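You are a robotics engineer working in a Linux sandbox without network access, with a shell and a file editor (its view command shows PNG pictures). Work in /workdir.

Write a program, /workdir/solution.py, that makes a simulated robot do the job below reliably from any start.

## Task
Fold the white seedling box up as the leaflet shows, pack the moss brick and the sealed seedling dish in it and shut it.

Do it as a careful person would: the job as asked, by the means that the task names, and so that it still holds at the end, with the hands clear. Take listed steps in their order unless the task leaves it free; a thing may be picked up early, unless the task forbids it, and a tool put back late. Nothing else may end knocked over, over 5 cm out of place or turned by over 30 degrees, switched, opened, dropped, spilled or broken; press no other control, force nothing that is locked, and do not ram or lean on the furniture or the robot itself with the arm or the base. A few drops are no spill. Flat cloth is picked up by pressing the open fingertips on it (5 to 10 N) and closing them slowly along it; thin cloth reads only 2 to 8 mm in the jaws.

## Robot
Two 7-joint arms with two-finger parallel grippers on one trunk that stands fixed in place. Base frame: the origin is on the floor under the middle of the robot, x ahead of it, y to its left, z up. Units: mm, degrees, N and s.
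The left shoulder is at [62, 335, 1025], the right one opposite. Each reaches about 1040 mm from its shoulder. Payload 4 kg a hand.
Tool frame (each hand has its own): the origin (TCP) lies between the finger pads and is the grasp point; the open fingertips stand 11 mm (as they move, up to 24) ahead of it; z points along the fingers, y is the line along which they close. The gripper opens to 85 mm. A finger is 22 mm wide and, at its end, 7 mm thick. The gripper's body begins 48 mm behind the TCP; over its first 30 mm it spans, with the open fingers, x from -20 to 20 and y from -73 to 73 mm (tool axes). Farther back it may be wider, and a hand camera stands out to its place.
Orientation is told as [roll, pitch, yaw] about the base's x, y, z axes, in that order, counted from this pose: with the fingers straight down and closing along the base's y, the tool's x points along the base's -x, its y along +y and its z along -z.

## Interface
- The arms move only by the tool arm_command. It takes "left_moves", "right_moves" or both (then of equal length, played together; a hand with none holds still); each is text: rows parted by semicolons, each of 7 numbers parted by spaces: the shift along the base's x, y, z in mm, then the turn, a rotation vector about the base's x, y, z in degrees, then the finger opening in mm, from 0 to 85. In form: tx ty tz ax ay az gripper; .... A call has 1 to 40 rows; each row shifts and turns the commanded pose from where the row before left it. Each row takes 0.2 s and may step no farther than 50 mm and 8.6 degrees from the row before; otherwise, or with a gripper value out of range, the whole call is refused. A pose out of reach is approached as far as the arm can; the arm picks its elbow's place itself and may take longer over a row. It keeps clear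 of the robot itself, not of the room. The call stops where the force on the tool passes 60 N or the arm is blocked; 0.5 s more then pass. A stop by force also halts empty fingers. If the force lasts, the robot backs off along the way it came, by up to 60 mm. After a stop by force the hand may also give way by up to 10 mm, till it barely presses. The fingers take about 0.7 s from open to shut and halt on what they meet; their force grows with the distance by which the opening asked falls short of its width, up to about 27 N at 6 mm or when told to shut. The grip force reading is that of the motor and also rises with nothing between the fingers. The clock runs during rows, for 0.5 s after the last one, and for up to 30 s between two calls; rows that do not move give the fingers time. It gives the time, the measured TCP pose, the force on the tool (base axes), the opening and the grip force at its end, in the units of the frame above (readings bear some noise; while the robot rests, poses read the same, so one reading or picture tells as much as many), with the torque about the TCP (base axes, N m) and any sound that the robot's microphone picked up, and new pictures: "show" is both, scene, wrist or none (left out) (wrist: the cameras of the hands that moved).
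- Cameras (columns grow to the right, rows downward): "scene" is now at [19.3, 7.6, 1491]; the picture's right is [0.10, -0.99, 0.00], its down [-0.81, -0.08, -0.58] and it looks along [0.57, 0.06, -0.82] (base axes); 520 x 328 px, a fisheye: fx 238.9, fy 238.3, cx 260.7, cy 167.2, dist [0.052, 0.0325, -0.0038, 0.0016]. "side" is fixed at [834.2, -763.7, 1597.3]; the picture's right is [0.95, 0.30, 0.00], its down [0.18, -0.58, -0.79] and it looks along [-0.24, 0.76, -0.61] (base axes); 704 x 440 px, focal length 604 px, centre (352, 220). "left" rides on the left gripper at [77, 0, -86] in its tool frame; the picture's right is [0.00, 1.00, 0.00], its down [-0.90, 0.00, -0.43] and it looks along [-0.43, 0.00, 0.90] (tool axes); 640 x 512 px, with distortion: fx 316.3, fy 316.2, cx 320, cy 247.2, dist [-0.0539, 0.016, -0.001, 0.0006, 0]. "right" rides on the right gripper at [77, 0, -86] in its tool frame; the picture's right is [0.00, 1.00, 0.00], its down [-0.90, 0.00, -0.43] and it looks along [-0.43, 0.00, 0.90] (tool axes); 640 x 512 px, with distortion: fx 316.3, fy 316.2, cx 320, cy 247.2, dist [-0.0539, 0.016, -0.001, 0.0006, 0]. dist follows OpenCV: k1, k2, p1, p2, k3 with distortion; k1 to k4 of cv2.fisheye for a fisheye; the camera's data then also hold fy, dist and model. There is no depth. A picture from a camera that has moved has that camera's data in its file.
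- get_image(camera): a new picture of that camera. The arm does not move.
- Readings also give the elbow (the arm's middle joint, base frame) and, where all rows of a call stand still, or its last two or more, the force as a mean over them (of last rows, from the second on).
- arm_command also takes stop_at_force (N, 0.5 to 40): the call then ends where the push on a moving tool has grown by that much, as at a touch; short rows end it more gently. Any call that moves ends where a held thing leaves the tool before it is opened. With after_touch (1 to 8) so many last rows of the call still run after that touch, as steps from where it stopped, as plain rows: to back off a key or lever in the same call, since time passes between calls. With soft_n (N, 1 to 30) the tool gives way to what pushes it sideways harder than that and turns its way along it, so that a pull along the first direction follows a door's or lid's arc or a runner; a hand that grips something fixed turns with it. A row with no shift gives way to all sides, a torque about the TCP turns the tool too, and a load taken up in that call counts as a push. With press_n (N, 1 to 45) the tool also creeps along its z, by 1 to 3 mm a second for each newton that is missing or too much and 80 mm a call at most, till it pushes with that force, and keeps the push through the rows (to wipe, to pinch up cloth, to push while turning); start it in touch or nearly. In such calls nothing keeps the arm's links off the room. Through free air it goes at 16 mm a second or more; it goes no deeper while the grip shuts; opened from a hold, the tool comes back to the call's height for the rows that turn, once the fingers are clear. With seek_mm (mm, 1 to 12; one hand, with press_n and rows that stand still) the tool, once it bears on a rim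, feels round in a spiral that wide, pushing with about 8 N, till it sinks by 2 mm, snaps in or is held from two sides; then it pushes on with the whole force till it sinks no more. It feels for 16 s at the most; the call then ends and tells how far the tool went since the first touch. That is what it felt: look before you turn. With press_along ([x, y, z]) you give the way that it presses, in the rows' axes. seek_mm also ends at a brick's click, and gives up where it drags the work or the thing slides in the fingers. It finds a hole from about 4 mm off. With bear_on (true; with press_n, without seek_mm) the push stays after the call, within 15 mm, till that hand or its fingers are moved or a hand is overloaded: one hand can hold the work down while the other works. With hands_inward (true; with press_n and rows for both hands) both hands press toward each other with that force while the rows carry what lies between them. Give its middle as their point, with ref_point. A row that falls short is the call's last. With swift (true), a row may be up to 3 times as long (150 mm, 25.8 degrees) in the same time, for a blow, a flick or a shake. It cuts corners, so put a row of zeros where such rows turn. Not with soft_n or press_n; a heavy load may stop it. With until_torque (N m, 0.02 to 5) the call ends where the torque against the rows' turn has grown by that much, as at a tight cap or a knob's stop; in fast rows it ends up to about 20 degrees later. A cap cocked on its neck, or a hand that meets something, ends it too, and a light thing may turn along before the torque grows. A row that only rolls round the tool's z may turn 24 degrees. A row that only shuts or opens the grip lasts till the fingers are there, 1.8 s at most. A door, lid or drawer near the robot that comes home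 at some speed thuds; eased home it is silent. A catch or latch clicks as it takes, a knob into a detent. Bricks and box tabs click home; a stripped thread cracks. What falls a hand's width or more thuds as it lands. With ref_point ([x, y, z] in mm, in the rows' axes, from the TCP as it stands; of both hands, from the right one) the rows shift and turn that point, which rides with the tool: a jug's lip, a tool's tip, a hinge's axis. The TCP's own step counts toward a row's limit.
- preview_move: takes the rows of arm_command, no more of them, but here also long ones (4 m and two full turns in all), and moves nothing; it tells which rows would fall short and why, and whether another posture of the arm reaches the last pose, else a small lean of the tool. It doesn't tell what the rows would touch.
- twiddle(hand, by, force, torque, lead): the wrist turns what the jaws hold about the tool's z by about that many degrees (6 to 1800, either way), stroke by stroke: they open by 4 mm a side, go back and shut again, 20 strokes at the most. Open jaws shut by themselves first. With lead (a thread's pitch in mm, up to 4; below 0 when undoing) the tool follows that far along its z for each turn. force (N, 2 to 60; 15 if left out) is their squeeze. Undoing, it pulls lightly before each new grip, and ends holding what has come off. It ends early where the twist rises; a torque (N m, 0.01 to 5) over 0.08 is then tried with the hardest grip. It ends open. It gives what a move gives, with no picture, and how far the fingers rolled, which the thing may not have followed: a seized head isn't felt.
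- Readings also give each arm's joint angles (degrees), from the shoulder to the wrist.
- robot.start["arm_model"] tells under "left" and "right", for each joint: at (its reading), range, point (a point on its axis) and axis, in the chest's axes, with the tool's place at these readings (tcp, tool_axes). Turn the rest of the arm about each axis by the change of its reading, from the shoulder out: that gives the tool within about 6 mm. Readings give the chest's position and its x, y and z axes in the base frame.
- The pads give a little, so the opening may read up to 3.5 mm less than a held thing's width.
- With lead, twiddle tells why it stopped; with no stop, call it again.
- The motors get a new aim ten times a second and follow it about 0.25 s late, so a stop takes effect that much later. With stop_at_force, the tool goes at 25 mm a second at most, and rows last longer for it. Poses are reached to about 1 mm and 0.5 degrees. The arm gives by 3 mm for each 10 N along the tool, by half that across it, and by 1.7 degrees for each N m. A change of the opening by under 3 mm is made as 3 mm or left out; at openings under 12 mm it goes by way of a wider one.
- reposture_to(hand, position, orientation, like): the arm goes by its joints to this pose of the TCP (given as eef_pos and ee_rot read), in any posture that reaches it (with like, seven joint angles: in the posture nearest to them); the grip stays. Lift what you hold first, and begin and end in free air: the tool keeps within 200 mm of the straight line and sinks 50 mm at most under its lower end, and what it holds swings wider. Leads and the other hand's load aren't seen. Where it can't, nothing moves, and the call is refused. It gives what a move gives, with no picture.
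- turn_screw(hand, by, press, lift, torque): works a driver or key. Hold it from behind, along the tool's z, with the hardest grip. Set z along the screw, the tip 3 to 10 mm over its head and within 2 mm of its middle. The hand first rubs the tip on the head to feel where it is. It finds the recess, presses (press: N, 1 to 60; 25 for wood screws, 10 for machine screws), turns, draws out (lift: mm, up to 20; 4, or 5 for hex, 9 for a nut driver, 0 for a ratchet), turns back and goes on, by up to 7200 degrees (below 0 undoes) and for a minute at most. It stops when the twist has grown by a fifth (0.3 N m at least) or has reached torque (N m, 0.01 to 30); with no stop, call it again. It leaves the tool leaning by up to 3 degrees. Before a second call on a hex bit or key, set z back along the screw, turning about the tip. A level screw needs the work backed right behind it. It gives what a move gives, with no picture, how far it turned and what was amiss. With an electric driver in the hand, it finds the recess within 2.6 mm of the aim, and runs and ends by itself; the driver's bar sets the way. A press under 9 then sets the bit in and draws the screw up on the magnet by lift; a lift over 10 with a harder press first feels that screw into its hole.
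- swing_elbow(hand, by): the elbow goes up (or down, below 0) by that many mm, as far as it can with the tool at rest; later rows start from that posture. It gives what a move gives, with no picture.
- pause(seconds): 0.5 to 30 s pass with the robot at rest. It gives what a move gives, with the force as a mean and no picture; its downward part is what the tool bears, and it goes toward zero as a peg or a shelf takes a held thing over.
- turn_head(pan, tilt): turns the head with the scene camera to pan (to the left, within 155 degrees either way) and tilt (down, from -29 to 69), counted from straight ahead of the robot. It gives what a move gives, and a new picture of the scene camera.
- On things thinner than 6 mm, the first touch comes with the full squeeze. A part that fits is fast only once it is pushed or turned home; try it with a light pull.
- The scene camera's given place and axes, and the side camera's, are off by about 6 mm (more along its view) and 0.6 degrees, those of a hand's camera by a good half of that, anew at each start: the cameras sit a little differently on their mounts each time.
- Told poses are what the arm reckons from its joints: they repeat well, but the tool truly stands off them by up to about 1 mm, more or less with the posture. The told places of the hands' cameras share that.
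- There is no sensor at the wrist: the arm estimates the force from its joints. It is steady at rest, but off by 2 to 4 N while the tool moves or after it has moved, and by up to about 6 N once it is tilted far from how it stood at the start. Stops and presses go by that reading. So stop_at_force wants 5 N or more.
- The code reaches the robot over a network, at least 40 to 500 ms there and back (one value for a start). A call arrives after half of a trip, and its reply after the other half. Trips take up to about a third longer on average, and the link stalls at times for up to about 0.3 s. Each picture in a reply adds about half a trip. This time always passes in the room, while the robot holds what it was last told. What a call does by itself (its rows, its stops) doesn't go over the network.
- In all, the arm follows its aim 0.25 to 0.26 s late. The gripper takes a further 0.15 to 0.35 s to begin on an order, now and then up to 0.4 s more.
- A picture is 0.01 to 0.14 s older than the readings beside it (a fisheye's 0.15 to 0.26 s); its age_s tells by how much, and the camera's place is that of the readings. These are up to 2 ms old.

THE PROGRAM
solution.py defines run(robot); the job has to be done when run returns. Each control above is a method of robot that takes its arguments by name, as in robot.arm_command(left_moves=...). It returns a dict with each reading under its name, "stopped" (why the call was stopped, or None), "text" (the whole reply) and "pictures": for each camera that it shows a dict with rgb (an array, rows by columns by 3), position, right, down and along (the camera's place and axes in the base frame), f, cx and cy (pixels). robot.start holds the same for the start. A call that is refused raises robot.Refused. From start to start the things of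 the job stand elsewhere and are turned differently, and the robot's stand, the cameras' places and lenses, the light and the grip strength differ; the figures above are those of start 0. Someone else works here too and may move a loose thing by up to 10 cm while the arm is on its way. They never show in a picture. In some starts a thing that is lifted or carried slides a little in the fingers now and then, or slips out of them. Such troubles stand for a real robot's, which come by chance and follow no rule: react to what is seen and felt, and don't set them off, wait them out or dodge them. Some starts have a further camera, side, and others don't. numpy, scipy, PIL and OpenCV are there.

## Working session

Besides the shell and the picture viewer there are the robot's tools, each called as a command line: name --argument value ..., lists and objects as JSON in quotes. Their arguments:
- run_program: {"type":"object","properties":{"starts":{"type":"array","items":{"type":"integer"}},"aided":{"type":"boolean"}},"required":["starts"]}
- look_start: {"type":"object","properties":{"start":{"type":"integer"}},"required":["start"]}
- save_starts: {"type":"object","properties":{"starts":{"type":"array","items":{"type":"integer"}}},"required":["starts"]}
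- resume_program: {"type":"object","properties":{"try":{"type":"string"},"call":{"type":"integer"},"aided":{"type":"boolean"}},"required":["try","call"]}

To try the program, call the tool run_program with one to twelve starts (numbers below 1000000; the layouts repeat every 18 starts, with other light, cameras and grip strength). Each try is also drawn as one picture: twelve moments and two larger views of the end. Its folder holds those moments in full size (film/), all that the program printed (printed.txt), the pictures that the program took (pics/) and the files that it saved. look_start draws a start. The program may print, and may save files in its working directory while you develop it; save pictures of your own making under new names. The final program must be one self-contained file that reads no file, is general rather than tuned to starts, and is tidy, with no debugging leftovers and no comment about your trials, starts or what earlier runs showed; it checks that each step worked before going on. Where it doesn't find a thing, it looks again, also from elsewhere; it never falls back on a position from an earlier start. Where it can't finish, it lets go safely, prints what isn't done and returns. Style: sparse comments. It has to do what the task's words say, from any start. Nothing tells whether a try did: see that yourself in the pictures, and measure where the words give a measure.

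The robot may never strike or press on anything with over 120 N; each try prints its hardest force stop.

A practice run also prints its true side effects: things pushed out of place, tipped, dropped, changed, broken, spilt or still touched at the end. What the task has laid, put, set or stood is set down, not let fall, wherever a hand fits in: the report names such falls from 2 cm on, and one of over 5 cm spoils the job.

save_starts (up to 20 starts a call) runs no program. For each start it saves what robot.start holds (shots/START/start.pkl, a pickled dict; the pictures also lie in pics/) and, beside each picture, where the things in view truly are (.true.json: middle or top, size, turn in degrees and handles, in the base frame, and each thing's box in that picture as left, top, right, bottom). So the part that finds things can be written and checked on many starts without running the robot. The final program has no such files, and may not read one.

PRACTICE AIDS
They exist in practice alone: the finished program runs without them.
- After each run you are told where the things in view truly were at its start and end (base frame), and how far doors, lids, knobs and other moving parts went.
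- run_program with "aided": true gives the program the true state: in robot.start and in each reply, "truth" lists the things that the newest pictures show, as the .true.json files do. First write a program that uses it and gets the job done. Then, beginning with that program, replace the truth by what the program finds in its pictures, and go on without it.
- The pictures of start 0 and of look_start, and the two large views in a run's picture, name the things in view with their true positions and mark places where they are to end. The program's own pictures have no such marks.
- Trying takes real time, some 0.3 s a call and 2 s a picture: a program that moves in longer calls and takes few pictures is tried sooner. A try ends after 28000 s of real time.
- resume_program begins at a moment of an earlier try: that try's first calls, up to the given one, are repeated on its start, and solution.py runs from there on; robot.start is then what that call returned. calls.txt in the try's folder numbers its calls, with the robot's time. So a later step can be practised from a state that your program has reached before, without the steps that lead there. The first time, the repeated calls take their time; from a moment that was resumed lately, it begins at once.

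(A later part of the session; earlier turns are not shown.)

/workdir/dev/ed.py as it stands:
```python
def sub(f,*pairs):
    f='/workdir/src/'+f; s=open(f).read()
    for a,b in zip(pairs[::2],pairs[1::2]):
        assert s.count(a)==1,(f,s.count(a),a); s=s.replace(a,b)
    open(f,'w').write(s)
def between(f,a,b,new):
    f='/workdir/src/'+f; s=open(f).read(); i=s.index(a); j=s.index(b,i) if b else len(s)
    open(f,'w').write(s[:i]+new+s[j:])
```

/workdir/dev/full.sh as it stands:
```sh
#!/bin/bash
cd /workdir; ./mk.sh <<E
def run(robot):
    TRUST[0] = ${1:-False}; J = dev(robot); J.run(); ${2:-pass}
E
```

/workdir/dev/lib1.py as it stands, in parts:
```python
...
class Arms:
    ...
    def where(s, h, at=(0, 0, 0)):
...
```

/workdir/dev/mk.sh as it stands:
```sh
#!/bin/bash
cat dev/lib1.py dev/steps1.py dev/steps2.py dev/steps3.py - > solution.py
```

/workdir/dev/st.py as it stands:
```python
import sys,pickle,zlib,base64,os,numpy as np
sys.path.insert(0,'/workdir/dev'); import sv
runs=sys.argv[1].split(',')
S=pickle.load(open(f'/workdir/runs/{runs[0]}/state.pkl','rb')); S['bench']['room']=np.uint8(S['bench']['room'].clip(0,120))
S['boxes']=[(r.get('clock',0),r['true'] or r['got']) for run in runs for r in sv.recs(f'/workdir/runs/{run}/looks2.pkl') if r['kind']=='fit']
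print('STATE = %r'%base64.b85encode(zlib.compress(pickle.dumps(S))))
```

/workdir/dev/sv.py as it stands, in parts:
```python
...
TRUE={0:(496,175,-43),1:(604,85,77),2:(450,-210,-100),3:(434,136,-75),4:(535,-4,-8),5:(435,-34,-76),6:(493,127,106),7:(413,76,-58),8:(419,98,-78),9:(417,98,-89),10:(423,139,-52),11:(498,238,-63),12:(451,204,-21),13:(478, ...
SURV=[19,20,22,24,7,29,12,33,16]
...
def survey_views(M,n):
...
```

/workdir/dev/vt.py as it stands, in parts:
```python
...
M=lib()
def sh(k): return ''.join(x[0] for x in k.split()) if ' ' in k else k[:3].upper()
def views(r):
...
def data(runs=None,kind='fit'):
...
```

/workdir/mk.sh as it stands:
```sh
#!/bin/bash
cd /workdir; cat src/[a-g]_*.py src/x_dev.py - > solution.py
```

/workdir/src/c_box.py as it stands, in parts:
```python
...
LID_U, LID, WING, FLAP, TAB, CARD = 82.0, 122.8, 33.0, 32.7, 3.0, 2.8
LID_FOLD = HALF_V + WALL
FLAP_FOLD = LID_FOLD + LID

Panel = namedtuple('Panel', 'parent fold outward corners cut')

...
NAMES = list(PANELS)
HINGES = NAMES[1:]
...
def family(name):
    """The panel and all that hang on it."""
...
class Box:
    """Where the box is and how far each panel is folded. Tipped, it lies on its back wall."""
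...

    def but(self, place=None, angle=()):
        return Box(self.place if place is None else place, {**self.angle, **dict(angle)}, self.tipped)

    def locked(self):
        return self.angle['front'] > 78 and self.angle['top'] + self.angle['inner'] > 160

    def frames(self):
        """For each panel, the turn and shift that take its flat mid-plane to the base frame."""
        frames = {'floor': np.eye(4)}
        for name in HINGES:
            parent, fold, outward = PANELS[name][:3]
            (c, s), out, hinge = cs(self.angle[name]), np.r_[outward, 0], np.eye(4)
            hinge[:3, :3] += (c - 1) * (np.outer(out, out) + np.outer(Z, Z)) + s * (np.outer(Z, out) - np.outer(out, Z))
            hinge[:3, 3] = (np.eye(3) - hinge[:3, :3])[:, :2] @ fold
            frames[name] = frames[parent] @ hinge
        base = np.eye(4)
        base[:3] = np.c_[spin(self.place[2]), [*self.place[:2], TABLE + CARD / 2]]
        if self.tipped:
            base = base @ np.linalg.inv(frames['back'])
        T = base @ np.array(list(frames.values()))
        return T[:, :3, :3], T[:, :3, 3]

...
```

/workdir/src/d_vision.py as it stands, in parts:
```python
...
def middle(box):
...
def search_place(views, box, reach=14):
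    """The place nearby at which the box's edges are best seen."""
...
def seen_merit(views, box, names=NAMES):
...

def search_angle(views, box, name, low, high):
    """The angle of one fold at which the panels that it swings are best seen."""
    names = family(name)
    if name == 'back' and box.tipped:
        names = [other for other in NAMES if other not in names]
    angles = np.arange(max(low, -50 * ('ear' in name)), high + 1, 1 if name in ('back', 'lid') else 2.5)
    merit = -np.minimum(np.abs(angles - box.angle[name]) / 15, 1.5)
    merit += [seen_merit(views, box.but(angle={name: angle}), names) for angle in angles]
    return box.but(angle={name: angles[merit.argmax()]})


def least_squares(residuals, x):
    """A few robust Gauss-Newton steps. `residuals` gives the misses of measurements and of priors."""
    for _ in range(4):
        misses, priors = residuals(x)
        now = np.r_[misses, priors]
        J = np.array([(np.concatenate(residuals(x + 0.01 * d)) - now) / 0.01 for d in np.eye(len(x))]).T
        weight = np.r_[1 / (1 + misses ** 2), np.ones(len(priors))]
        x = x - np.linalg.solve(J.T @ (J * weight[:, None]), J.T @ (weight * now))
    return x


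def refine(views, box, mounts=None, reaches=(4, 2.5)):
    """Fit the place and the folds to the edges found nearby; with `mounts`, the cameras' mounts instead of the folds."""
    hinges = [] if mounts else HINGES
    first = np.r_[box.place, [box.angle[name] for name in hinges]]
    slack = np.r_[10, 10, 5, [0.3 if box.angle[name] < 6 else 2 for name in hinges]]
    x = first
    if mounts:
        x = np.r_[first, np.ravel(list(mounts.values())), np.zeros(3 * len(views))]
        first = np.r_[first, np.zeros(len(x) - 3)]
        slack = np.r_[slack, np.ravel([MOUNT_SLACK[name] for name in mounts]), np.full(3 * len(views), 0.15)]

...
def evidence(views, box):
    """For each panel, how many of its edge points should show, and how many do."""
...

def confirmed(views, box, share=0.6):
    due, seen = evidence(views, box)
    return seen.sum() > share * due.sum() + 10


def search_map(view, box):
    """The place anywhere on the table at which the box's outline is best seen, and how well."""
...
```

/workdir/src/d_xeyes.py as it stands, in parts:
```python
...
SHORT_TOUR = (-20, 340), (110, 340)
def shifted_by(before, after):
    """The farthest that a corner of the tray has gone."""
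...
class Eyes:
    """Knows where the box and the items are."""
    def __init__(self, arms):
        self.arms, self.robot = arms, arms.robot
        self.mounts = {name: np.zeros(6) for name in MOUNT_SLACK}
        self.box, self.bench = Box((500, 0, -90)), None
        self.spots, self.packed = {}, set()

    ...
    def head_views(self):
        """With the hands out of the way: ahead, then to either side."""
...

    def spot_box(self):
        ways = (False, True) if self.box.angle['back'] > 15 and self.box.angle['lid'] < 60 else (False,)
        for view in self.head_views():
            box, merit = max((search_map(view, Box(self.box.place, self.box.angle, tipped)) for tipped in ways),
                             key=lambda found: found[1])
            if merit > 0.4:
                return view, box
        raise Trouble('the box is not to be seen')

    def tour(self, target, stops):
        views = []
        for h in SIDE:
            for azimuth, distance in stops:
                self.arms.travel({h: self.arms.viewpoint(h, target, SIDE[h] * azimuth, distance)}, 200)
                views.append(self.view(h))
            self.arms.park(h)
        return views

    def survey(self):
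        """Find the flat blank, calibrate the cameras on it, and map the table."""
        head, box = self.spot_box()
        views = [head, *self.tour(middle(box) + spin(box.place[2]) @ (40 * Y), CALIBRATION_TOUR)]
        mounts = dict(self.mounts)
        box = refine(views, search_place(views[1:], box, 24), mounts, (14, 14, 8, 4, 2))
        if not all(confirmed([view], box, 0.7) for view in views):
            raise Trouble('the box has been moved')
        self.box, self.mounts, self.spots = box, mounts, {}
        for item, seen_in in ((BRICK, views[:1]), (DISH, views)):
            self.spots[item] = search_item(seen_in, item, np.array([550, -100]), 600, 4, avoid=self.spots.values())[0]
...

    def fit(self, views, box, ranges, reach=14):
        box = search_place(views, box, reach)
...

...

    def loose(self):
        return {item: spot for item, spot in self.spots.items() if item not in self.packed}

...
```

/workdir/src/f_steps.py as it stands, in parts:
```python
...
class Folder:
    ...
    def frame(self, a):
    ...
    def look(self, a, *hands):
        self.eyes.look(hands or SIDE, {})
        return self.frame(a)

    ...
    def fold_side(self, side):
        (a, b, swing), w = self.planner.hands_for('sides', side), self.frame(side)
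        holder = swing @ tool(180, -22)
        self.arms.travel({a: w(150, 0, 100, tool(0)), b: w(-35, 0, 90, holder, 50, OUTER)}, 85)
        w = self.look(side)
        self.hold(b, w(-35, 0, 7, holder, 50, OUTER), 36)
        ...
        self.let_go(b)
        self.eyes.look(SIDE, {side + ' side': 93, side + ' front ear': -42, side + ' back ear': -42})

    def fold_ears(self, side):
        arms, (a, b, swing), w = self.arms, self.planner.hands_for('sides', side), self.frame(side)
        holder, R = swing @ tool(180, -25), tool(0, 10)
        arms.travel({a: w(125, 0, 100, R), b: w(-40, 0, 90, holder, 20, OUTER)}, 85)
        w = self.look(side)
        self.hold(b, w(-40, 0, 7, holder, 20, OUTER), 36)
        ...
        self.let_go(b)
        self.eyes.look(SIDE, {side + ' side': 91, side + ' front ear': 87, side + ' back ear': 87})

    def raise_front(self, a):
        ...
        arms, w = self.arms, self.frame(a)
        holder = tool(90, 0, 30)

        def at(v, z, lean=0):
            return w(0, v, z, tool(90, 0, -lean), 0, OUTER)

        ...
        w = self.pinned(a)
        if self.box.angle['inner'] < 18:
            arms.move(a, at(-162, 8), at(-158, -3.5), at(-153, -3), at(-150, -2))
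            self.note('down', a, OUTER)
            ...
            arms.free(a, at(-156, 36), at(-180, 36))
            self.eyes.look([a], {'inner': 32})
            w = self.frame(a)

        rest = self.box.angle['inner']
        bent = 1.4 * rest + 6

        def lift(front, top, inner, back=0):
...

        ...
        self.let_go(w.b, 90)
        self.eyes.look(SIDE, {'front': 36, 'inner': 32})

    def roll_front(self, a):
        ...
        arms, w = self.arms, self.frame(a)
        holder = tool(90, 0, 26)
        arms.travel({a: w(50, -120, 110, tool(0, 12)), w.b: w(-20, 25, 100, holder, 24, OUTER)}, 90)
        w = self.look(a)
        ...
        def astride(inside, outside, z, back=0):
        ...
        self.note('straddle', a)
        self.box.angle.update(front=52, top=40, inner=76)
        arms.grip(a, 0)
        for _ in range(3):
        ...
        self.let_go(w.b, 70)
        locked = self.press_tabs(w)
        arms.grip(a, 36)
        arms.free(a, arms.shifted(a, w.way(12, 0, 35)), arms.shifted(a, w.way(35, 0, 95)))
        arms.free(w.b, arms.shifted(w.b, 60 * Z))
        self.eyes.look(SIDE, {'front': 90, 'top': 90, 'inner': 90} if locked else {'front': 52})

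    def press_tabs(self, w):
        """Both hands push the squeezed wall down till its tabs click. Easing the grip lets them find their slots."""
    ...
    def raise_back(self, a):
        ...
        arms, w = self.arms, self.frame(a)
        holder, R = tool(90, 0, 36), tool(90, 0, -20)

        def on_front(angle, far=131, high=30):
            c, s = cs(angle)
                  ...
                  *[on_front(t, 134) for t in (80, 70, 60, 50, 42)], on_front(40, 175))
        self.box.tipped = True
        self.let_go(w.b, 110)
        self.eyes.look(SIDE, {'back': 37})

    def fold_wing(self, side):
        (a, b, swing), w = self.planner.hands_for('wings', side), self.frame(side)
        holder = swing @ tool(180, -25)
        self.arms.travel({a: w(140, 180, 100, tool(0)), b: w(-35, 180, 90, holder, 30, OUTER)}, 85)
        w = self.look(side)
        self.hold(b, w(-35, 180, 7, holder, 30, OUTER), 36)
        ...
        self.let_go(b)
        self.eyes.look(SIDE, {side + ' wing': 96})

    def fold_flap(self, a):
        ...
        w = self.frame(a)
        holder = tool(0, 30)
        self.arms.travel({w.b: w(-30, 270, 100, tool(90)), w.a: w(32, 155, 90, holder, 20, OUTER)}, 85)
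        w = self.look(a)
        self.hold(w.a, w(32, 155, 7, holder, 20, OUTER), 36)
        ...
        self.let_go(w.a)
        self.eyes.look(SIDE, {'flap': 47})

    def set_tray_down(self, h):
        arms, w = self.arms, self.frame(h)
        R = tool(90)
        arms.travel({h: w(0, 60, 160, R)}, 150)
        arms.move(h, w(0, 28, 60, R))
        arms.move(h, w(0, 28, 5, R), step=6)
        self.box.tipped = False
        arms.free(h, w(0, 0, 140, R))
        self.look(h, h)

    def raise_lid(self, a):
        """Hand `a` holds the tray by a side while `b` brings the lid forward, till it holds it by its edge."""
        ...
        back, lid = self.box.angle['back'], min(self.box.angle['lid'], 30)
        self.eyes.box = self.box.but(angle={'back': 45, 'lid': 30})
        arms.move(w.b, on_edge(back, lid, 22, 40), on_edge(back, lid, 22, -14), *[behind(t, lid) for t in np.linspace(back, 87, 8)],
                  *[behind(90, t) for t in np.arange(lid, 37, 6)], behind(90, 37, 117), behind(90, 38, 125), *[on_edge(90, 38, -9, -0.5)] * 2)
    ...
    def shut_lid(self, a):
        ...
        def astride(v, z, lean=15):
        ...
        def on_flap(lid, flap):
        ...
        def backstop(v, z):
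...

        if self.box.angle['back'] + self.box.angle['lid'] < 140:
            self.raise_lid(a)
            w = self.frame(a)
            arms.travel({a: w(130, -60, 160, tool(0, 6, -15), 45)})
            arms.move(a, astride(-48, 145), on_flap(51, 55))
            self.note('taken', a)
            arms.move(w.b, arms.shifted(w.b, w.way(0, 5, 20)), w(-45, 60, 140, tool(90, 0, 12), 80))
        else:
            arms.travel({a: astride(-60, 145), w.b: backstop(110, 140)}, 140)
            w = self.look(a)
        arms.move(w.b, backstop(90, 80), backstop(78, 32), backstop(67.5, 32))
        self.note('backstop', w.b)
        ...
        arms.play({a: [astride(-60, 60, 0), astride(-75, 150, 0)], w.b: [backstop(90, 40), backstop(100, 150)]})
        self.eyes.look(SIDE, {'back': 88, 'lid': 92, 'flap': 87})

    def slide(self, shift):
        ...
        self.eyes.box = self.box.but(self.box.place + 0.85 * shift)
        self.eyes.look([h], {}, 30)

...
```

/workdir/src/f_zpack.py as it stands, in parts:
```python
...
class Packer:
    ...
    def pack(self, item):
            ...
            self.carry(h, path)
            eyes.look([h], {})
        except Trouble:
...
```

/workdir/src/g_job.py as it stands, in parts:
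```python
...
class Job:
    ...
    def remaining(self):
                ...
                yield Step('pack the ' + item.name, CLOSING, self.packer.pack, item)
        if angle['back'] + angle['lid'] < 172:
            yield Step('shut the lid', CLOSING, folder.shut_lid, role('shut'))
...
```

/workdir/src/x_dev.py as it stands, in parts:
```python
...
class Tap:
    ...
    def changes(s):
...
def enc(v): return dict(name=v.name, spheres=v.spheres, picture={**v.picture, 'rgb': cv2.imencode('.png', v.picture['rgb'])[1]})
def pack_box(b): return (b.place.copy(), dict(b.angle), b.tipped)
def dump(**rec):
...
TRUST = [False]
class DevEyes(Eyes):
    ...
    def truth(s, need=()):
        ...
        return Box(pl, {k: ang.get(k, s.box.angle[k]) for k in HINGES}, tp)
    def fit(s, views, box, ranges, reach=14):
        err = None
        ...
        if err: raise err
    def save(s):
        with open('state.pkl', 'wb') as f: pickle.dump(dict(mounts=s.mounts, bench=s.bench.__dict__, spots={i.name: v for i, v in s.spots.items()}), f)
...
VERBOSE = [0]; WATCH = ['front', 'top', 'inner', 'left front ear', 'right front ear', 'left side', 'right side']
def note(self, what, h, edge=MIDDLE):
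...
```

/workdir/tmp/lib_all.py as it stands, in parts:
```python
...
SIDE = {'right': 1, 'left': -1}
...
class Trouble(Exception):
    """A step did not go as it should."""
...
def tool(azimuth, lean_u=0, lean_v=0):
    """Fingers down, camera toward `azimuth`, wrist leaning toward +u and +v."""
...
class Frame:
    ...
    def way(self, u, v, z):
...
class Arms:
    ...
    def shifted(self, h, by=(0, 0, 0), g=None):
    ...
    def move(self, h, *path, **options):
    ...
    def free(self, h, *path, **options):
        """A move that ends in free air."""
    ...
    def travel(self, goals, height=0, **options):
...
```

View /workdir/tmp/a.png

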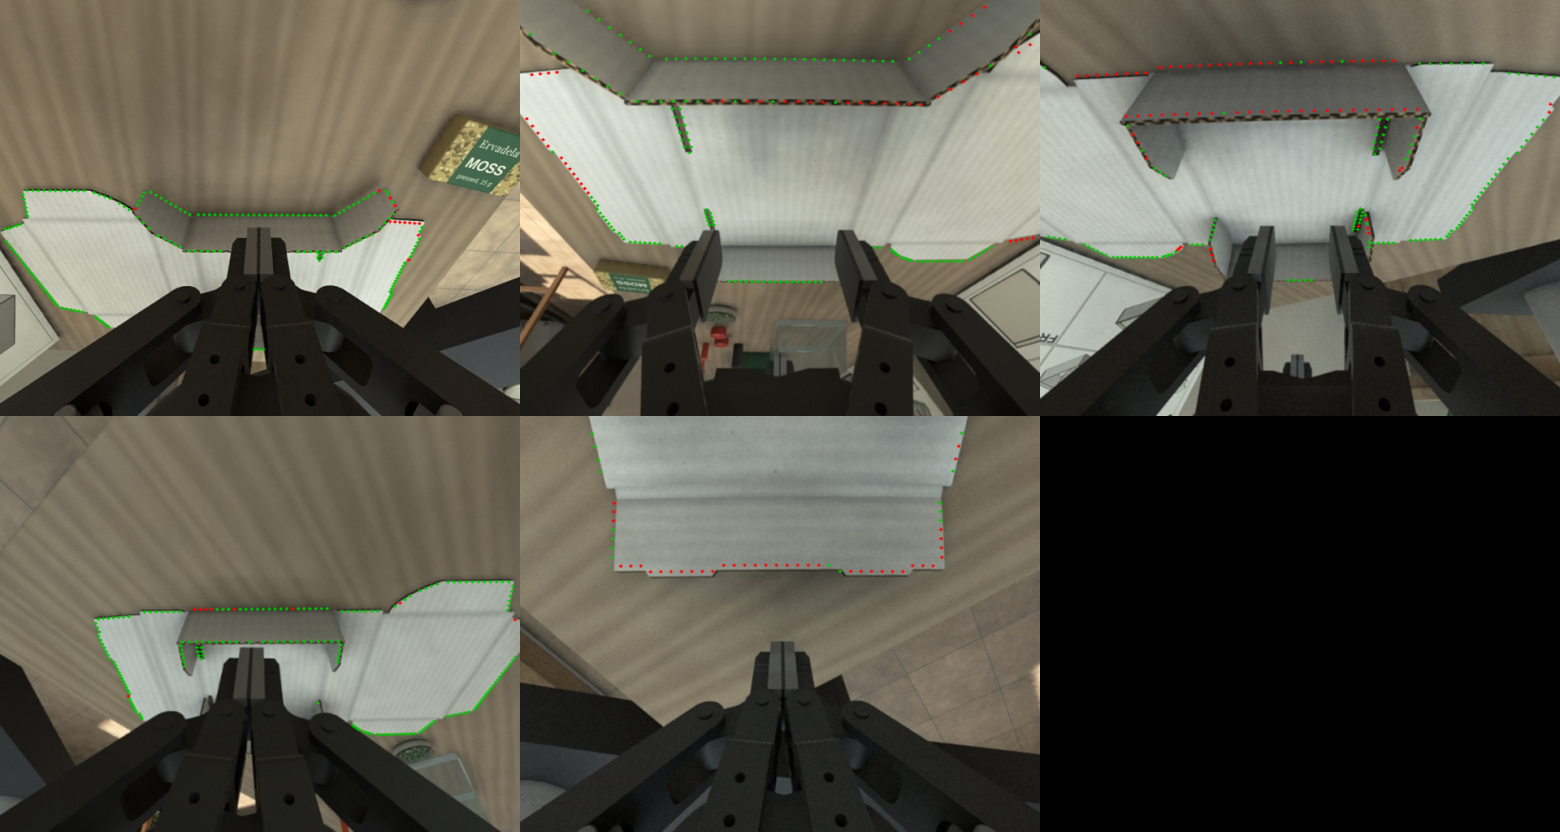

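```bash
cd /workdir && python3 - <<'E'
import sys; sys.path.insert(0,'dev')
from ed import *
between('d_vision.py',"def search_angle(","def least_squares",'''def search_angle(views, box, name, low, high):
    """The angle of one fold at which the box is best seen. The present one is favoured."""
    names = family(name)
    if name == 'back' and box.tipped:
        names = [other for other in NAMES if other not in names]
    angles = np.arange(max(low, -55 * ('ear' in name)), high + 1, 1.5 if name in ('back', 'lid') else 3)
    boxes, doubts = [box.but(angle={name: angle}) for angle in angles], np.minimum(np.abs(angles - box.angle[name]) / 8, 4)
    merit = np.array([seen_merit(views, box, names) for box in boxes]) - doubts
    peaks = np.argsort(np.where(merit == ndimage.maximum_filter1d(merit, 3), -merit, np.inf))[:4]
    return boxes[max(peaks, key=lambda k: seen_merit(views, boxes[k]) - doubts[k])]


''')
sub('d_vision.py',"def confirmed(views, box, share=0.6):","def confirmed(views, box, share=0.55):")
between('c_box.py',"    def but(self","    def frames",'''    def but(self, place=None, angle=(), tipped=None):
        return Box(self.place if place is None else place, {**self.angle, **dict(angle)}, self.tipped if tipped is None else tipped)

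    def locked(self):
        return self.angle['front'] > 78 and self.angle['top'] + self.angle['inner'] > 160

    def shut(self):
        return self.angle['back'] + self.angle['lid'] > 172

    def loose_folds(self):
        """The folds that no tab holds."""
        held = family('front') * self.locked() + family('back') * self.shut()
        return [name for name in HINGES if name not in held]

''')
sub('c_box.py',"return self.angle['front'] > 78 and self.angle['top'] + self.angle['inner'] > 160","return bool(self.angle['front'] > 78 and self.angle['top'] + self.angle['inner'] > 160)")
sub('c_box.py',"return self.angle['back'] + self.angle['lid'] > 172","return bool(self.angle['back'] + self.angle['lid'] > 172)")
between('d_xeyes.py',"    def fit(self","    def loose(",'''    def fit(self, views, boxes, reach=14):
        """Take the one of these boxes that the views bear out best. The first is the likeliest."""
        angles = {name: [box.angle[name] for box in boxes] for name in HINGES}
        fits = []
        for box in boxes:
            box = refine(views, search_place(views, box, reach))
            folds = [name for name in box.loose_folds() if np.ptp(angles[name]) > 0]
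            for name in folds:
                box = search_angle(views, box, name, min(angles[name]) - 12, max(angles[name]) + 12)
            fits.append(refine(views, box) if folds else box)
        box = fits[np.argmax([seen_merit(views, box) + 4 * (k == 0) for k, box in enumerate(fits)])]
        if not confirmed(views, box):
            raise Trouble('the box is not as expected')
        self.box = box

    def look(self, hands, reach=14):
        self.fit([self.view(h) for h in hands], [self.box], reach)

    def expect(self, *outcomes, tipped=None):
        """Name the angles that the next step should leave, and those that it may leave if it fails."""
        self.outcomes = [self.box.but(angle=outcome, tipped=tipped) for outcome in outcomes]

    def judge(self, hands=SIDE):
        """See which of the expected outcomes has come about, if any."""
        self.fit([self.view(h) for h in hands], [*(box.but(self.box.place) for box in self.outcomes), self.box])
        self.outcomes = []

    def relocate(self):
        """Look at the box afresh: where it last was, or else where the head sees it."""
        boxes = [self.box, *self.outcomes]
        boxes += [box.but(tipped=not box.tipped) for box in boxes if box.angle['back'] > 15 and box.angle['lid'] < 20]
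        try:
            self.fit(self.tour(middle(self.box), SHORT_TOUR), [box.but(self.box.place) for box in boxes], 30)
        except Trouble:
            _, found = self.spot_box(boxes)
            self.fit(self.tour(middle(found), SHORT_TOUR), [box.but(found.place) for box in boxes], 40)
        self.outcomes = []

''')
between('d_xeyes.py',"    def spot_box(self","    def tour",'''    def spot_box(self, boxes):
        for view in self.head_views():
            box, merit = max((search_map(view, box) for box in boxes), key=lambda found: found[1])
            if merit > 0.4:
                return view, box
        raise Trouble('the box is not to be seen')

''')
sub('d_xeyes.py',"head, box = self.spot_box()","head, box = self.spot_box([self.box])")
sub('d_xeyes.py',"self.box, self.bench = Box((500, 0, -90)), None","self.box, self.outcomes, self.bench = Box((500, 0, -90)), [], None")
# steps
sub('f_steps.py',"self.eyes.look(hands or SIDE, {})","self.eyes.look(hands or SIDE)")
sub('f_steps.py',"""        holder = swing @ tool(180, -22)
""","""        holder = swing @ tool(180, -22)
        self.eyes.expect({side + ' side': 95, side + ' front ear': -43, side + ' back ear': -43})
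""")
sub('f_steps.py',"self.eyes.look(SIDE, {side + ' side': 93, side + ' front ear': -42, side + ' back ear': -42})","self.eyes.judge()")
sub('f_steps.py',"""        holder, R = swing @ tool(180, -25), tool(0, 10)
""","""        holder, R = swing @ tool(180, -25), tool(0, 10)
        self.eyes.expect({side + ' side': 92, side + ' front ear': 87, side + ' back ear': 87})
""")
sub('f_steps.py',"self.eyes.look(SIDE, {side + ' side': 91, side + ' front ear': 87, side + ' back ear': 87})","self.eyes.judge()")
sub('f_steps.py',"""        holder = tool(90, 0, 30)
""","""        holder = tool(90, 0, 30)
        self.eyes.expect({'front': 35, 'top': 3, 'inner': 30}, {'top': 3, 'inner': 30})
""")
sub('f_steps.py',"""        if self.box.angle['inner'] < 18:
""","""        rest = self.box.angle['inner']
        if rest < 22:
""")
sub('f_steps.py',"""            self.eyes.look([a], {'inner': 32})
            w = self.frame(a)

        rest = self.box.angle['inner']
        bent""","""            rest = 30
        bent""")
sub('f_steps.py',"self.eyes.look(SIDE, {'front': 36, 'inner': 32})","self.eyes.judge()")
sub('f_steps.py',"""        holder = tool(90, 0, 26)
""","""        holder, sprung = tool(90, 0, 26), [{'front': 52, 'top': 40, 'inner': 76}, {'front': 46, 'top': 10, 'inner': 45}]
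        self.eyes.expect(*sprung)
""")
sub('f_steps.py',"        self.box.angle.update(front=52, top=40, inner=76)\n","")
sub('f_steps.py',"        locked = self.press_tabs(w)\n","""        if self.press_tabs(w):
            self.eyes.expect({'front': 89.5, 'top': 92, 'inner': 87}, *sprung)
""")
sub('f_steps.py',"self.eyes.look(SIDE, {'front': 90, 'top': 90, 'inner': 90} if locked else {'front': 52})","self.eyes.judge()")
sub('f_steps.py',"""        holder, R = tool(90, 0, 36), tool(90, 0, -20)
""","""        holder, R = tool(90, 0, 36), tool(90, 0, -20)
        self.eyes.expect({'back': 35}, tipped=True)
""")
sub('f_steps.py',"        self.box.tipped = True\n","")
sub('f_steps.py',"self.eyes.look(SIDE, {'back': 37})","self.eyes.judge()")
sub('f_steps.py',"""        holder = swing @ tool(180, -25)
""","""        holder = swing @ tool(180, -25)
        self.eyes.expect({side + ' wing': 98})
""")
sub('f_steps.py',"self.eyes.look(SIDE, {side + ' wing': 96})","self.eyes.judge()")
sub('f_steps.py',"""        holder = tool(0, 30)
""","""        holder = tool(0, 30)
        self.eyes.expect({'flap': 45})
""")
sub('f_steps.py',"self.eyes.look(SIDE, {'flap': 47})","self.eyes.judge()")
sub('f_steps.py',"""        self.box.tipped = False
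        arms.free(h, w(0, 0, 140, R))
        self.look(h, h)
""","""        arms.free(h, w(0, 0, 140, R))
        self.eyes.judge([h])
""")
sub('f_steps.py',"""        R = tool(90)
        arms.travel({h: w(0, 60, 160, R)}, 150)""","""        R = tool(90)
        self.eyes.expect({}, tipped=False)
        arms.travel({h: w(0, 60, 160, R)}, 150)""")
sub('f_steps.py',"        self.eyes.box = self.box.but(angle={'back': 45, 'lid': 30})\n","")
sub('f_steps.py',"""        if self.box.angle['back'] + self.box.angle['lid'] < 140:
            self.raise_lid(a)
            w = self.frame(a)
            arms.travel({a: w(130, -60, 160, tool(0, 6, -15), 45)})
            arms.move(a, astride(-48, 145), on_flap(51, 55))
            self.note('taken', a)
            arms.move(w.b, arms.shifted(w.b, w.way(0, 5, 20)), w(-45, 60, 140, tool(90, 0, 12), 80))
        else:
            arms.travel({a: astride(-60, 145), w.b: backstop(110, 140)}, 140)
            w = self.look(a)
""","""        self.eyes.expect({'back': 87, 'lid': 93, 'flap': 86}, {'back': 52, 'lid': 46, 'flap': 52}, {'back': 48, 'lid': 22})
        self.raise_lid(a)
        w = self.frame(a)
        arms.travel({a: w(130, -60, 160, tool(0, 6, -15), 45)})
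        arms.move(a, astride(-48, 145), on_flap(51, 55))
        self.note('taken', a)
        arms.move(w.b, arms.shifted(w.b, w.way(0, 5, 20)), w(-45, 60, 140, tool(90, 0, 12), 80))
""")
sub('f_steps.py',"self.eyes.look(SIDE, {'back': 88, 'lid': 92, 'flap': 87})","self.eyes.judge()")
sub('f_steps.py',"self.eyes.look([h], {}, 30)","self.eyes.look([h], 30)")
sub('f_zpack.py',"eyes.look([h], {})","eyes.look([h])")
sub('g_job.py',"if angle['back'] + angle['lid'] < 172:","if not box.shut():")
between('x_dev.py',"    def fit(s, views","    def save(s)",'''    def fit(s, views, boxes, reach=14):
        err = None; box = boxes[0]; ranges = [k for k in HINGES if np.ptp([b.angle[k] for b in boxes]) > 0]
        try: super().fit(views, boxes, reach)
        except Trouble as e: err = e
        T = s.truth(ranges)
        dump(kind='fit', clock=s.arms.reply['clock'], n=s.robot.n, views=[enc(v) for v in views], mounts=s.mounts, prior=pack_box(box), boxes=[pack_box(b) for b in boxes], ranges=ranges, reach=reach, got=pack_box(s.box), true=T and pack_box(T), fresh=set(s.robot.fresh), err=err and str(err))
        if T:
            d = shifted_by(T, s.box); bad = {sh(k): (round(s.box.angle[k]), round(T.angle[k])) for k in HINGES if abs(s.box.angle[k] - T.angle[k]) > 9 and k in s.robot.fresh}
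            if T.tipped != s.box.tipped: bad['tipped'] = T.tipped
            c = s.robot.changes() if VERBOSE[0] or ranges or reach > 14 else ''
            if err or d > 4.5 or bad or c: print(' ', s.robot.n, c, *(['| ERR', err] if err else []), *(['| off', s.box.place - T.place] if d > 4.5 else []), *(['|', bad] if bad else []))
            if not TRUST[0]:
                if shifted_by(T, box) > 25 + 2 * (reach - 14) and err and reach < 35: raise err
                if err or d > 4.5 or bad: s.box = T
                return
        elif VERBOSE[0]: print('  ', s.robot.n, s.box.place, {sh(k): round(s.box.angle[k]) for k in ranges})
        if err: raise err
''')
E
cat > dev/vf.py <<'E'
"""whole fit on recorded judges"""
import sys; sys.path.insert(0,'/workdir/dev')
from vt import *
E=M.Eyes.__new__(M.Eyes); n=0; t0=time.time(); last=None
for r in data(sys.argv[1:]):
    T=M.Box(*r['true']); before=last; last=T
    if not r['ranges'] or before is None or len(r['ranges'])>8 and 'boxes' not in r: continue
    P=M.Box(*r['prior'])
    boxes=[M.Box(*b) for b in r['boxes']] if 'boxes' in r else [P,before.but(P.place)]
    if 'boxes' not in r:
        boxes[1]=P.but(angle={k:before.angle[k] for k in r['ranges']},tipped=before.tipped)
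        if 'top' in r['ranges']: boxes.append(P.but(angle={'front': 52, 'top': 40, 'inner': 76}))
    n+=1; V=views(r)
    try: E.fit(V,boxes,r['reach'])
    except M.Trouble as e: print(r['id'],e); continue
    G=E.box; b={sh(k):(round(G.angle[k]),round(T.angle[k])) for k in r['ranges'] if abs(G.angle[k]-T.angle[k])>8 and k in r['fresh']}
    if b or M.shifted_by(G,T)>4.5 or G.tipped!=T.tipped: print(r['id'],b,G.place-T.place,G.tipped)
print(n,'%.1fs each'%((time.time()-t0)/n))
E
python3 dev/vf.py 095 104 106 108 114 12 > tmp/o1 & sleep 3; python3 dev/vf.py 069 084 099 11 > tmp/o2; wait; cat tmp/o1 tmp/o2
```

```text
095_19:174 {'TOP': (78, 89), 'INN': (76, 90)} [-3.33 -0.7  -0.33] False
127_22:36 {'INN': (76, 87)} [-0.71 -0.71  0.38] False
61 1.9s eachTraceback (most recent call last):
  File "/workdir/dev/vf.py", line 14, in <module>
    try: E.fit(V,boxes,r['reach'])
                       ~^^^^^^^^^
KeyError: 'reach'
```

```bash
cd /workdir && python3 - <<'E'
import sys; sys.path.insert(0,'dev')
from ed import *
between('c_box.py',"    def locked(self","    def frames",'''    def locked(self):
        """Only its tabs keep the front wall upright."""
        return bool(self.angle['front'] > 78)

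    def shut(self):
        """Only its flap keeps the lid down."""
        return bool(self.angle['back'] + self.angle['lid'] > 170)

    def loose_folds(self):
        held = family('front') * self.locked() + family('back') * self.shut()
        return [name for name in HINGES if name not in held]

''')
sub('c_box.py',"Panel = namedtuple(","LOCKED, SHUT = {'front': 89.5, 'top': 92, 'inner': 87}, {'back': 87, 'lid': 93, 'flap': 86}\n\nPanel = namedtuple(")
sub('c_box.py',"FLAP_FOLD = LID_FOLD + LID\n\nLOCKED","FLAP_FOLD = LID_FOLD + LID\nLOCKED")
sub('d_xeyes.py',"            fits.append(refine(views, box) if folds else box)\n","            fits.append(refine(views, box.but(angle=LOCKED if box.locked() else ())) if folds else box)\n")
sub('d_vision.py',"hinges = [] if mounts else HINGES","hinges = [] if mounts else box.loose_folds()")
sub('f_steps.py',"{'front': 89.5, 'top': 92, 'inner': 87}","LOCKED")
sub('f_steps.py',"{'back': 87, 'lid': 93, 'flap': 86}","SHUT")
E
sed -i "s/r\['reach'\]/r.get('reach',14)/" dev/vf.py
cat > dev/vs.py <<'E'
"""survey offline"""
import sys; sys.path.insert(0,'/workdir/dev')
from vt import *
for n in SURV:
    V=survey_views(M,n); T=np.array(TRUE[n%18],float)
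    b,m=M.search_map(V[0],M.Box((500,0,-90))); mounts={k:np.zeros(6) for k in M.MOUNT_SLACK}; W=V[:1]+V[3:]
    g=M.refine(W,M.search_place(W[1:],b,24),mounts,(14,14,8,4,2))
    print(n,'%.2f'%m,b.place-T,g.place-T,np.array([(lambda d,s:s.sum()/d.sum())(*M.evidence([v],g)) for v in W]))
E
python3 dev/vs.py > tmp/o1 & sleep 3; python3 dev/vf.py 069 084 099 11 095 127 > tmp/o2; wait; cat tmp/o1 tmp/o2
```

```text
19 0.85 [ 8. 11.  1.] [-0.2  -0.27  0.04] [0.99 1.   1.   0.98 1.   0.98 1.  ]
20 0.90 [-2. -2.  1.] [-0.43 -0.6   0.  ] [1.   0.99 0.97 0.99 1.   1.   0.99]
22 0.90 [-11.   8.   2.] [ 1.2  -0.79  0.4 ] [1.   0.99 0.99 1.   1.   0.99 0.98]
24 0.87 [19.  1. -1.] [-0.05 -0.5   0.24] [0.99 1.   0.98 1.   0.99 1.   1.  ]
7 0.90 [ 7. -4.  1.] [-0.19 -0.22  0.25] [1.   1.   1.   0.98 1.   1.   0.93]
29 0.90 [2. 6. 0.] [-0.9   0.91  0.35] [1.   0.99 1.   0.99 1.   1.   0.97]
12 0.91 [ 1. -8.  0.] [ 0.13  0.58 -0.16] [1.   1.   1.   0.99 0.99 1.   1.  ]
33 0.91 [12. -4. -1.] [-0.53 -0.14 -0.49] [1.   1.   0.98 1.   1.   1.   0.99]
16 0.90 [ 9. 12.  1.] [-0.12 -0.14  0.11] [1. 1. 1. 1. 1. 1. 1.]
069_13:118 {} [ 1.44  2.52 -1.05] False
87 1.8s each
```

```bash
cd /workdir && dev/full.sh True && python3 -m py_compile solution.py && echo ok
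```

```text
ok
```

run_program --starts '[34]' --aided true

```text
start 34: the program ran to its end; ended at 1041 s after 378 calls; force stops 1, the hardest at 60 N; side effects: none; picture: runs/129_start34/film.png
truly, at the start (base frame, mm): white seedling box middle [383.0, -232.0, 741.0], turned -115.0 degrees; moss brick middle [332.0, -480.0, 748.0], turned 49.0 degrees; white seedling box inside top [384.0, -233.0, 743.0], turned -115.0 degrees; sealed seedling dish middle [599.0, -475.0, 748.0], turned 46.0 degrees; clear dome middle [505.0, -640.0, 790.0], turned -90.0 degrees; white seedling box right lid wing middle [497.0, -393.0, 741.0], turned to 0.0 degrees (shut 90.0, open 0.0); white seedling box right back ear middle [416.0, -365.0, 741.0], turned to 0.0 degrees (shut 90.0, open 0.0); red vent plug middle [345.0, -585.0, 750.0], turned 90.0 degrees; white seedling box left side middle [428.0, -135.0, 741.0], turned to 0.0 degrees (shut 90.0, open 0.0); red vent plug middle [345.0, -650.0, 750.0], turned 90.0 degrees; white seedling box lid middle [536.0, -304.0, 741.0], turned to -0.0 degrees (shut 90.0, open 0.0); white seedling box left front ear middle [347.0, -97.0, 741.0], turned to -0.0 degrees (shut 90.0, open 0.0); white seedling box left back ear middle [506.0, -172.0, 741.0], turned to 0.0 degrees (shut 90.0, open 0.0); white seedling box right side middle [337.0, -329.0, 741.0], turned to 0.0 degrees (shut 90.0, open 0.0); white seedling box lid flap middle [606.0, -337.0, 741.0], turned to 0.0 degrees (shut 90.0, open 0.0); white seedling box back wall middle [462.0, -269.0, 741.0], turned to -0.0 degrees (shut 90.0, open 0.0)
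truly, at the end (base frame, mm): white seedling box middle [501.0, -206.0, 741.0], turned -34.0 degrees; white seedling box inside top [502.0, -205.0, 743.0], turned -34.0 degrees; white seedling box wall top middle [466.0, -259.0, 782.0], turned to 93.4 degrees (shut 90.0, open 0.0); white seedling box front wall middle [464.0, -262.0, 762.0], turned to 89.3 degrees (shut 90.0, open 0.0); white seedling box inner wall middle [468.0, -256.0, 762.0], turned to 85.6 degrees (shut 90.0, open 0.0); white seedling box lid flap middle [470.0, -252.0, 760.0], turned to 83.5 degrees (shut 90.0, open 0.0); white seedling box lid middle [505.0, -200.0, 779.0], turned to 95.9 degrees (shut 90.0, open 0.0); white seedling box right side middle [573.0, -254.0, 762.0], turned to 90.2 degrees (shut 90.0, open 0.0); white seedling box right lid wing middle [570.0, -246.0, 764.0], turned to 98.3 degrees (shut 90.0, open 0.0); red vent plug middle [345.0, -585.0, 750.0], turned 90.0 degrees; white seedling box left lid wing middle [439.0, -158.0, 764.0], turned to 102.7 degrees (shut 90.0, open 0.0); clear dome middle [505.0, -640.0, 790.0], turned -90.0 degrees; white seedling box left side middle [429.0, -158.0, 762.0], turned to 90.7 degrees (shut 90.0, open 0.0); white seedling box right back ear middle [589.0, -188.0, 762.0], turned to 89.3 degrees (shut 90.0, open 0.0); white seedling box back wall middle [539.0, -150.0, 762.0], turned to 87.2 degrees (shut 90.0, open 0.0); red vent plug middle [345.0, -650.0, 750.0], turned 90.0 degrees
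truly, parts that move: white seedling box right lid wing turns from 90 (shut) to 0 (open) degrees: 0 at the start, 0 to 172 on the way, 98.3 at the end; white seedling box right back ear turns from 90 (shut) to 0 (open) degrees: 0 at the start, -76.8 to 90 on the way, 89.3 at the end; white seedling box left side turns from 90 (shut) to 0 (open) degrees: 0 at the start, 0 to 159.9 on the way, 90.7 at the end; white seedling box lid turns from 90 (shut) to 0 (open) degrees: -0 at the start, -0.5 to 95.9 on the way, 95.9 at the end; white seedling box left front ear turns from 90 (shut) to 0 (open) degrees: -0 at the start, -76.7 to 99.1 on the way, 89.5 at the end; white seedling box left back ear turns from 90 (shut) to 0 (open) degrees: 0 at the start, -76.6 to 90 on the way, 89.4 at the end; white seedling box right side turns from 90 (shut) to 0 (open) degrees: 0 at the start, 0 to 160 on the way, 90.2 at the end; white seedling box lid flap turns from 90 (shut) to 0 (open) degrees: 0 at the start, 0 to 100.7 on the way, 83.5 at the end
survey [ 383.5 -232.  -114.9] [0.5 0.  0.1] [-2.  4.] [3. 3.]
18 fold_side l
  35 @383,-232,-115 lbe -44 lfe -44 ls 96
45 fold_side r
  63 @463,-256,-36 ls 93 rbe -44 rfe -44 rs 96
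63 fold_ears r
  77 @467,-260,-36 rbe 86 rfe 87 rs 92
77 fold_ears l
  91 @468,-257,-36 lbe 87 lfe 87
91 raise_front r
  110 @470,-259,-36 FRO 38 INN 18 TOP 2
110 roll_front r
  STOP 120 stopped in row 25 (right hand): the held thing left the tool; the commanded pose is now th
  STOP 121 stopped in row 3 (right hand): the held thing left the tool; the commanded pose is now the
Setback: the front wall is not between the fingers
  STOP 130 stopped in row 3 (left hand): the held thing left the tool; the commanded pose is now the 
  142 @472,-265,-36 FRO 50 INN 52 TOP 55 | {'TOP': (38, 55), 'INN': (64, 52)}
142 roll_front r
  145  | {'TOP': (41, 55), 'INN': (65, 52)}
  150  | {'TOP': (44, 55), 'INN': (67, 52)}
  !! 157 heard: click, click
  STOP 161 stopped in row 3 (left hand): the force on the tool passed its limit at 60 N (the readings
Setback: stopped in row 3 (left hand): the force on the tool passed its limit at 60 N (the readings are from after the stop); the commanded pose is now the measured one
  176 @457,-292,-33 FRO 89 INN 85 lfe 90 ls 91 rfe 90 TOP 94
176 raise_back r
  189 @459,-294,-32 BAC 35
189 fold_wing r
  205 @461,-296,-32 rw 99 | {'lw': (14, 0)}
205 fold_wing l
  208  | {'lw': (11, 0)}
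  221 lw 99 | {'lw': (51, 99)}
221 fold_wing l
  224  | {'lw': (56, 99)}
  228  | {'lw': (53, 99)}
  235 lw 102
235 fold_flap r
  251 FLA 45
251 set_tray_down r
267 pack 
   right 48.0 -35.23528394013064 10
   270 moss brick [ 333. -479.   50.] 0.82 off [1. 1.] 1 z 8
  275  | off [-2.8  3.8 -0.3]
   280 moss brick [ 470.4 -184.   144. ] 0.65 off [0.4 2. ] 0 z 11
280 pack 
   right 300.0 -35.27446010401769 0
   283 seedling dish [ 600.5 -472.     0. ] 0.57 off [1.5 3. ] -46 z 8
   293 seedling dish [ 530.8 -226.7    0. ] 0.26 off [-3.2  6.3] -70 z 11
293 shut_lid r
Setback: the flap is not inside the front wall
  332 @498,-211,-34 BAC 86 FLA 90 lbe 89 LID 82 rbe 89 rs 90 | {'FLA': (72, 90)}
332 shut_lid r
  335  | {'FLA': (72, 90)}
Setback: a finger has come down on something
  353 @501,-207,-34 lw 106 | {'FLA': (70, 90), 'rw': (82, 99)}
  356  | {'FLA': (70, 90), 'rw': (86, 99)}
Setback: a finger has come down on something
  373 FLA 84 lw 103 LID 96 | {'LID': (83, 96), 'FLA': (72, 84), 'rw': (86, 98)}
The box is folded, packed and shut.
```

```bash
cd /workdir; ls; wc -l src/*.py; cat mk.sh dev/full.sh dev/res.sh
```

```text
__pycache__
dev
mk.sh
pics
runs
shots
solution.py
src
start0
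tmp
   59 src/a_base.py
  289 src/b_arms.py
  153 src/c_box.py
  265 src/d_vision.py
  156 src/d_wbench.py
  122 src/d_xeyes.py
  170 src/e_plan.py
  405 src/f_steps.py
  132 src/f_zpack.py
   96 src/g_job.py
  124 src/x_dev.py
 1971 total
#!/bin/bash
cd /workdir; cat src/[a-g]_*.py src/x_dev.py - > solution.py
#!/bin/bash
cd /workdir; ./mk.sh <<E
def run(robot):
    TRUST[0] = ${1:-False}; J = dev(robot); J.run(); ${2:-pass}
E
#!/bin/bash
# res.sh RUN VERBOSE 'body'
cd /workdir; (python3 dev/st.py $1; cat <<E
def run(robot):
    J = dev(robot, STATE); VERBOSE[0] = $2; A, E, F, P = J.arms, J.eyes, J.folder, J.packer
    try:
        ${3:-J.work(Counter())}
    except Trouble as e: print(e)
    away(J)
E
) | ./mk.sh
```

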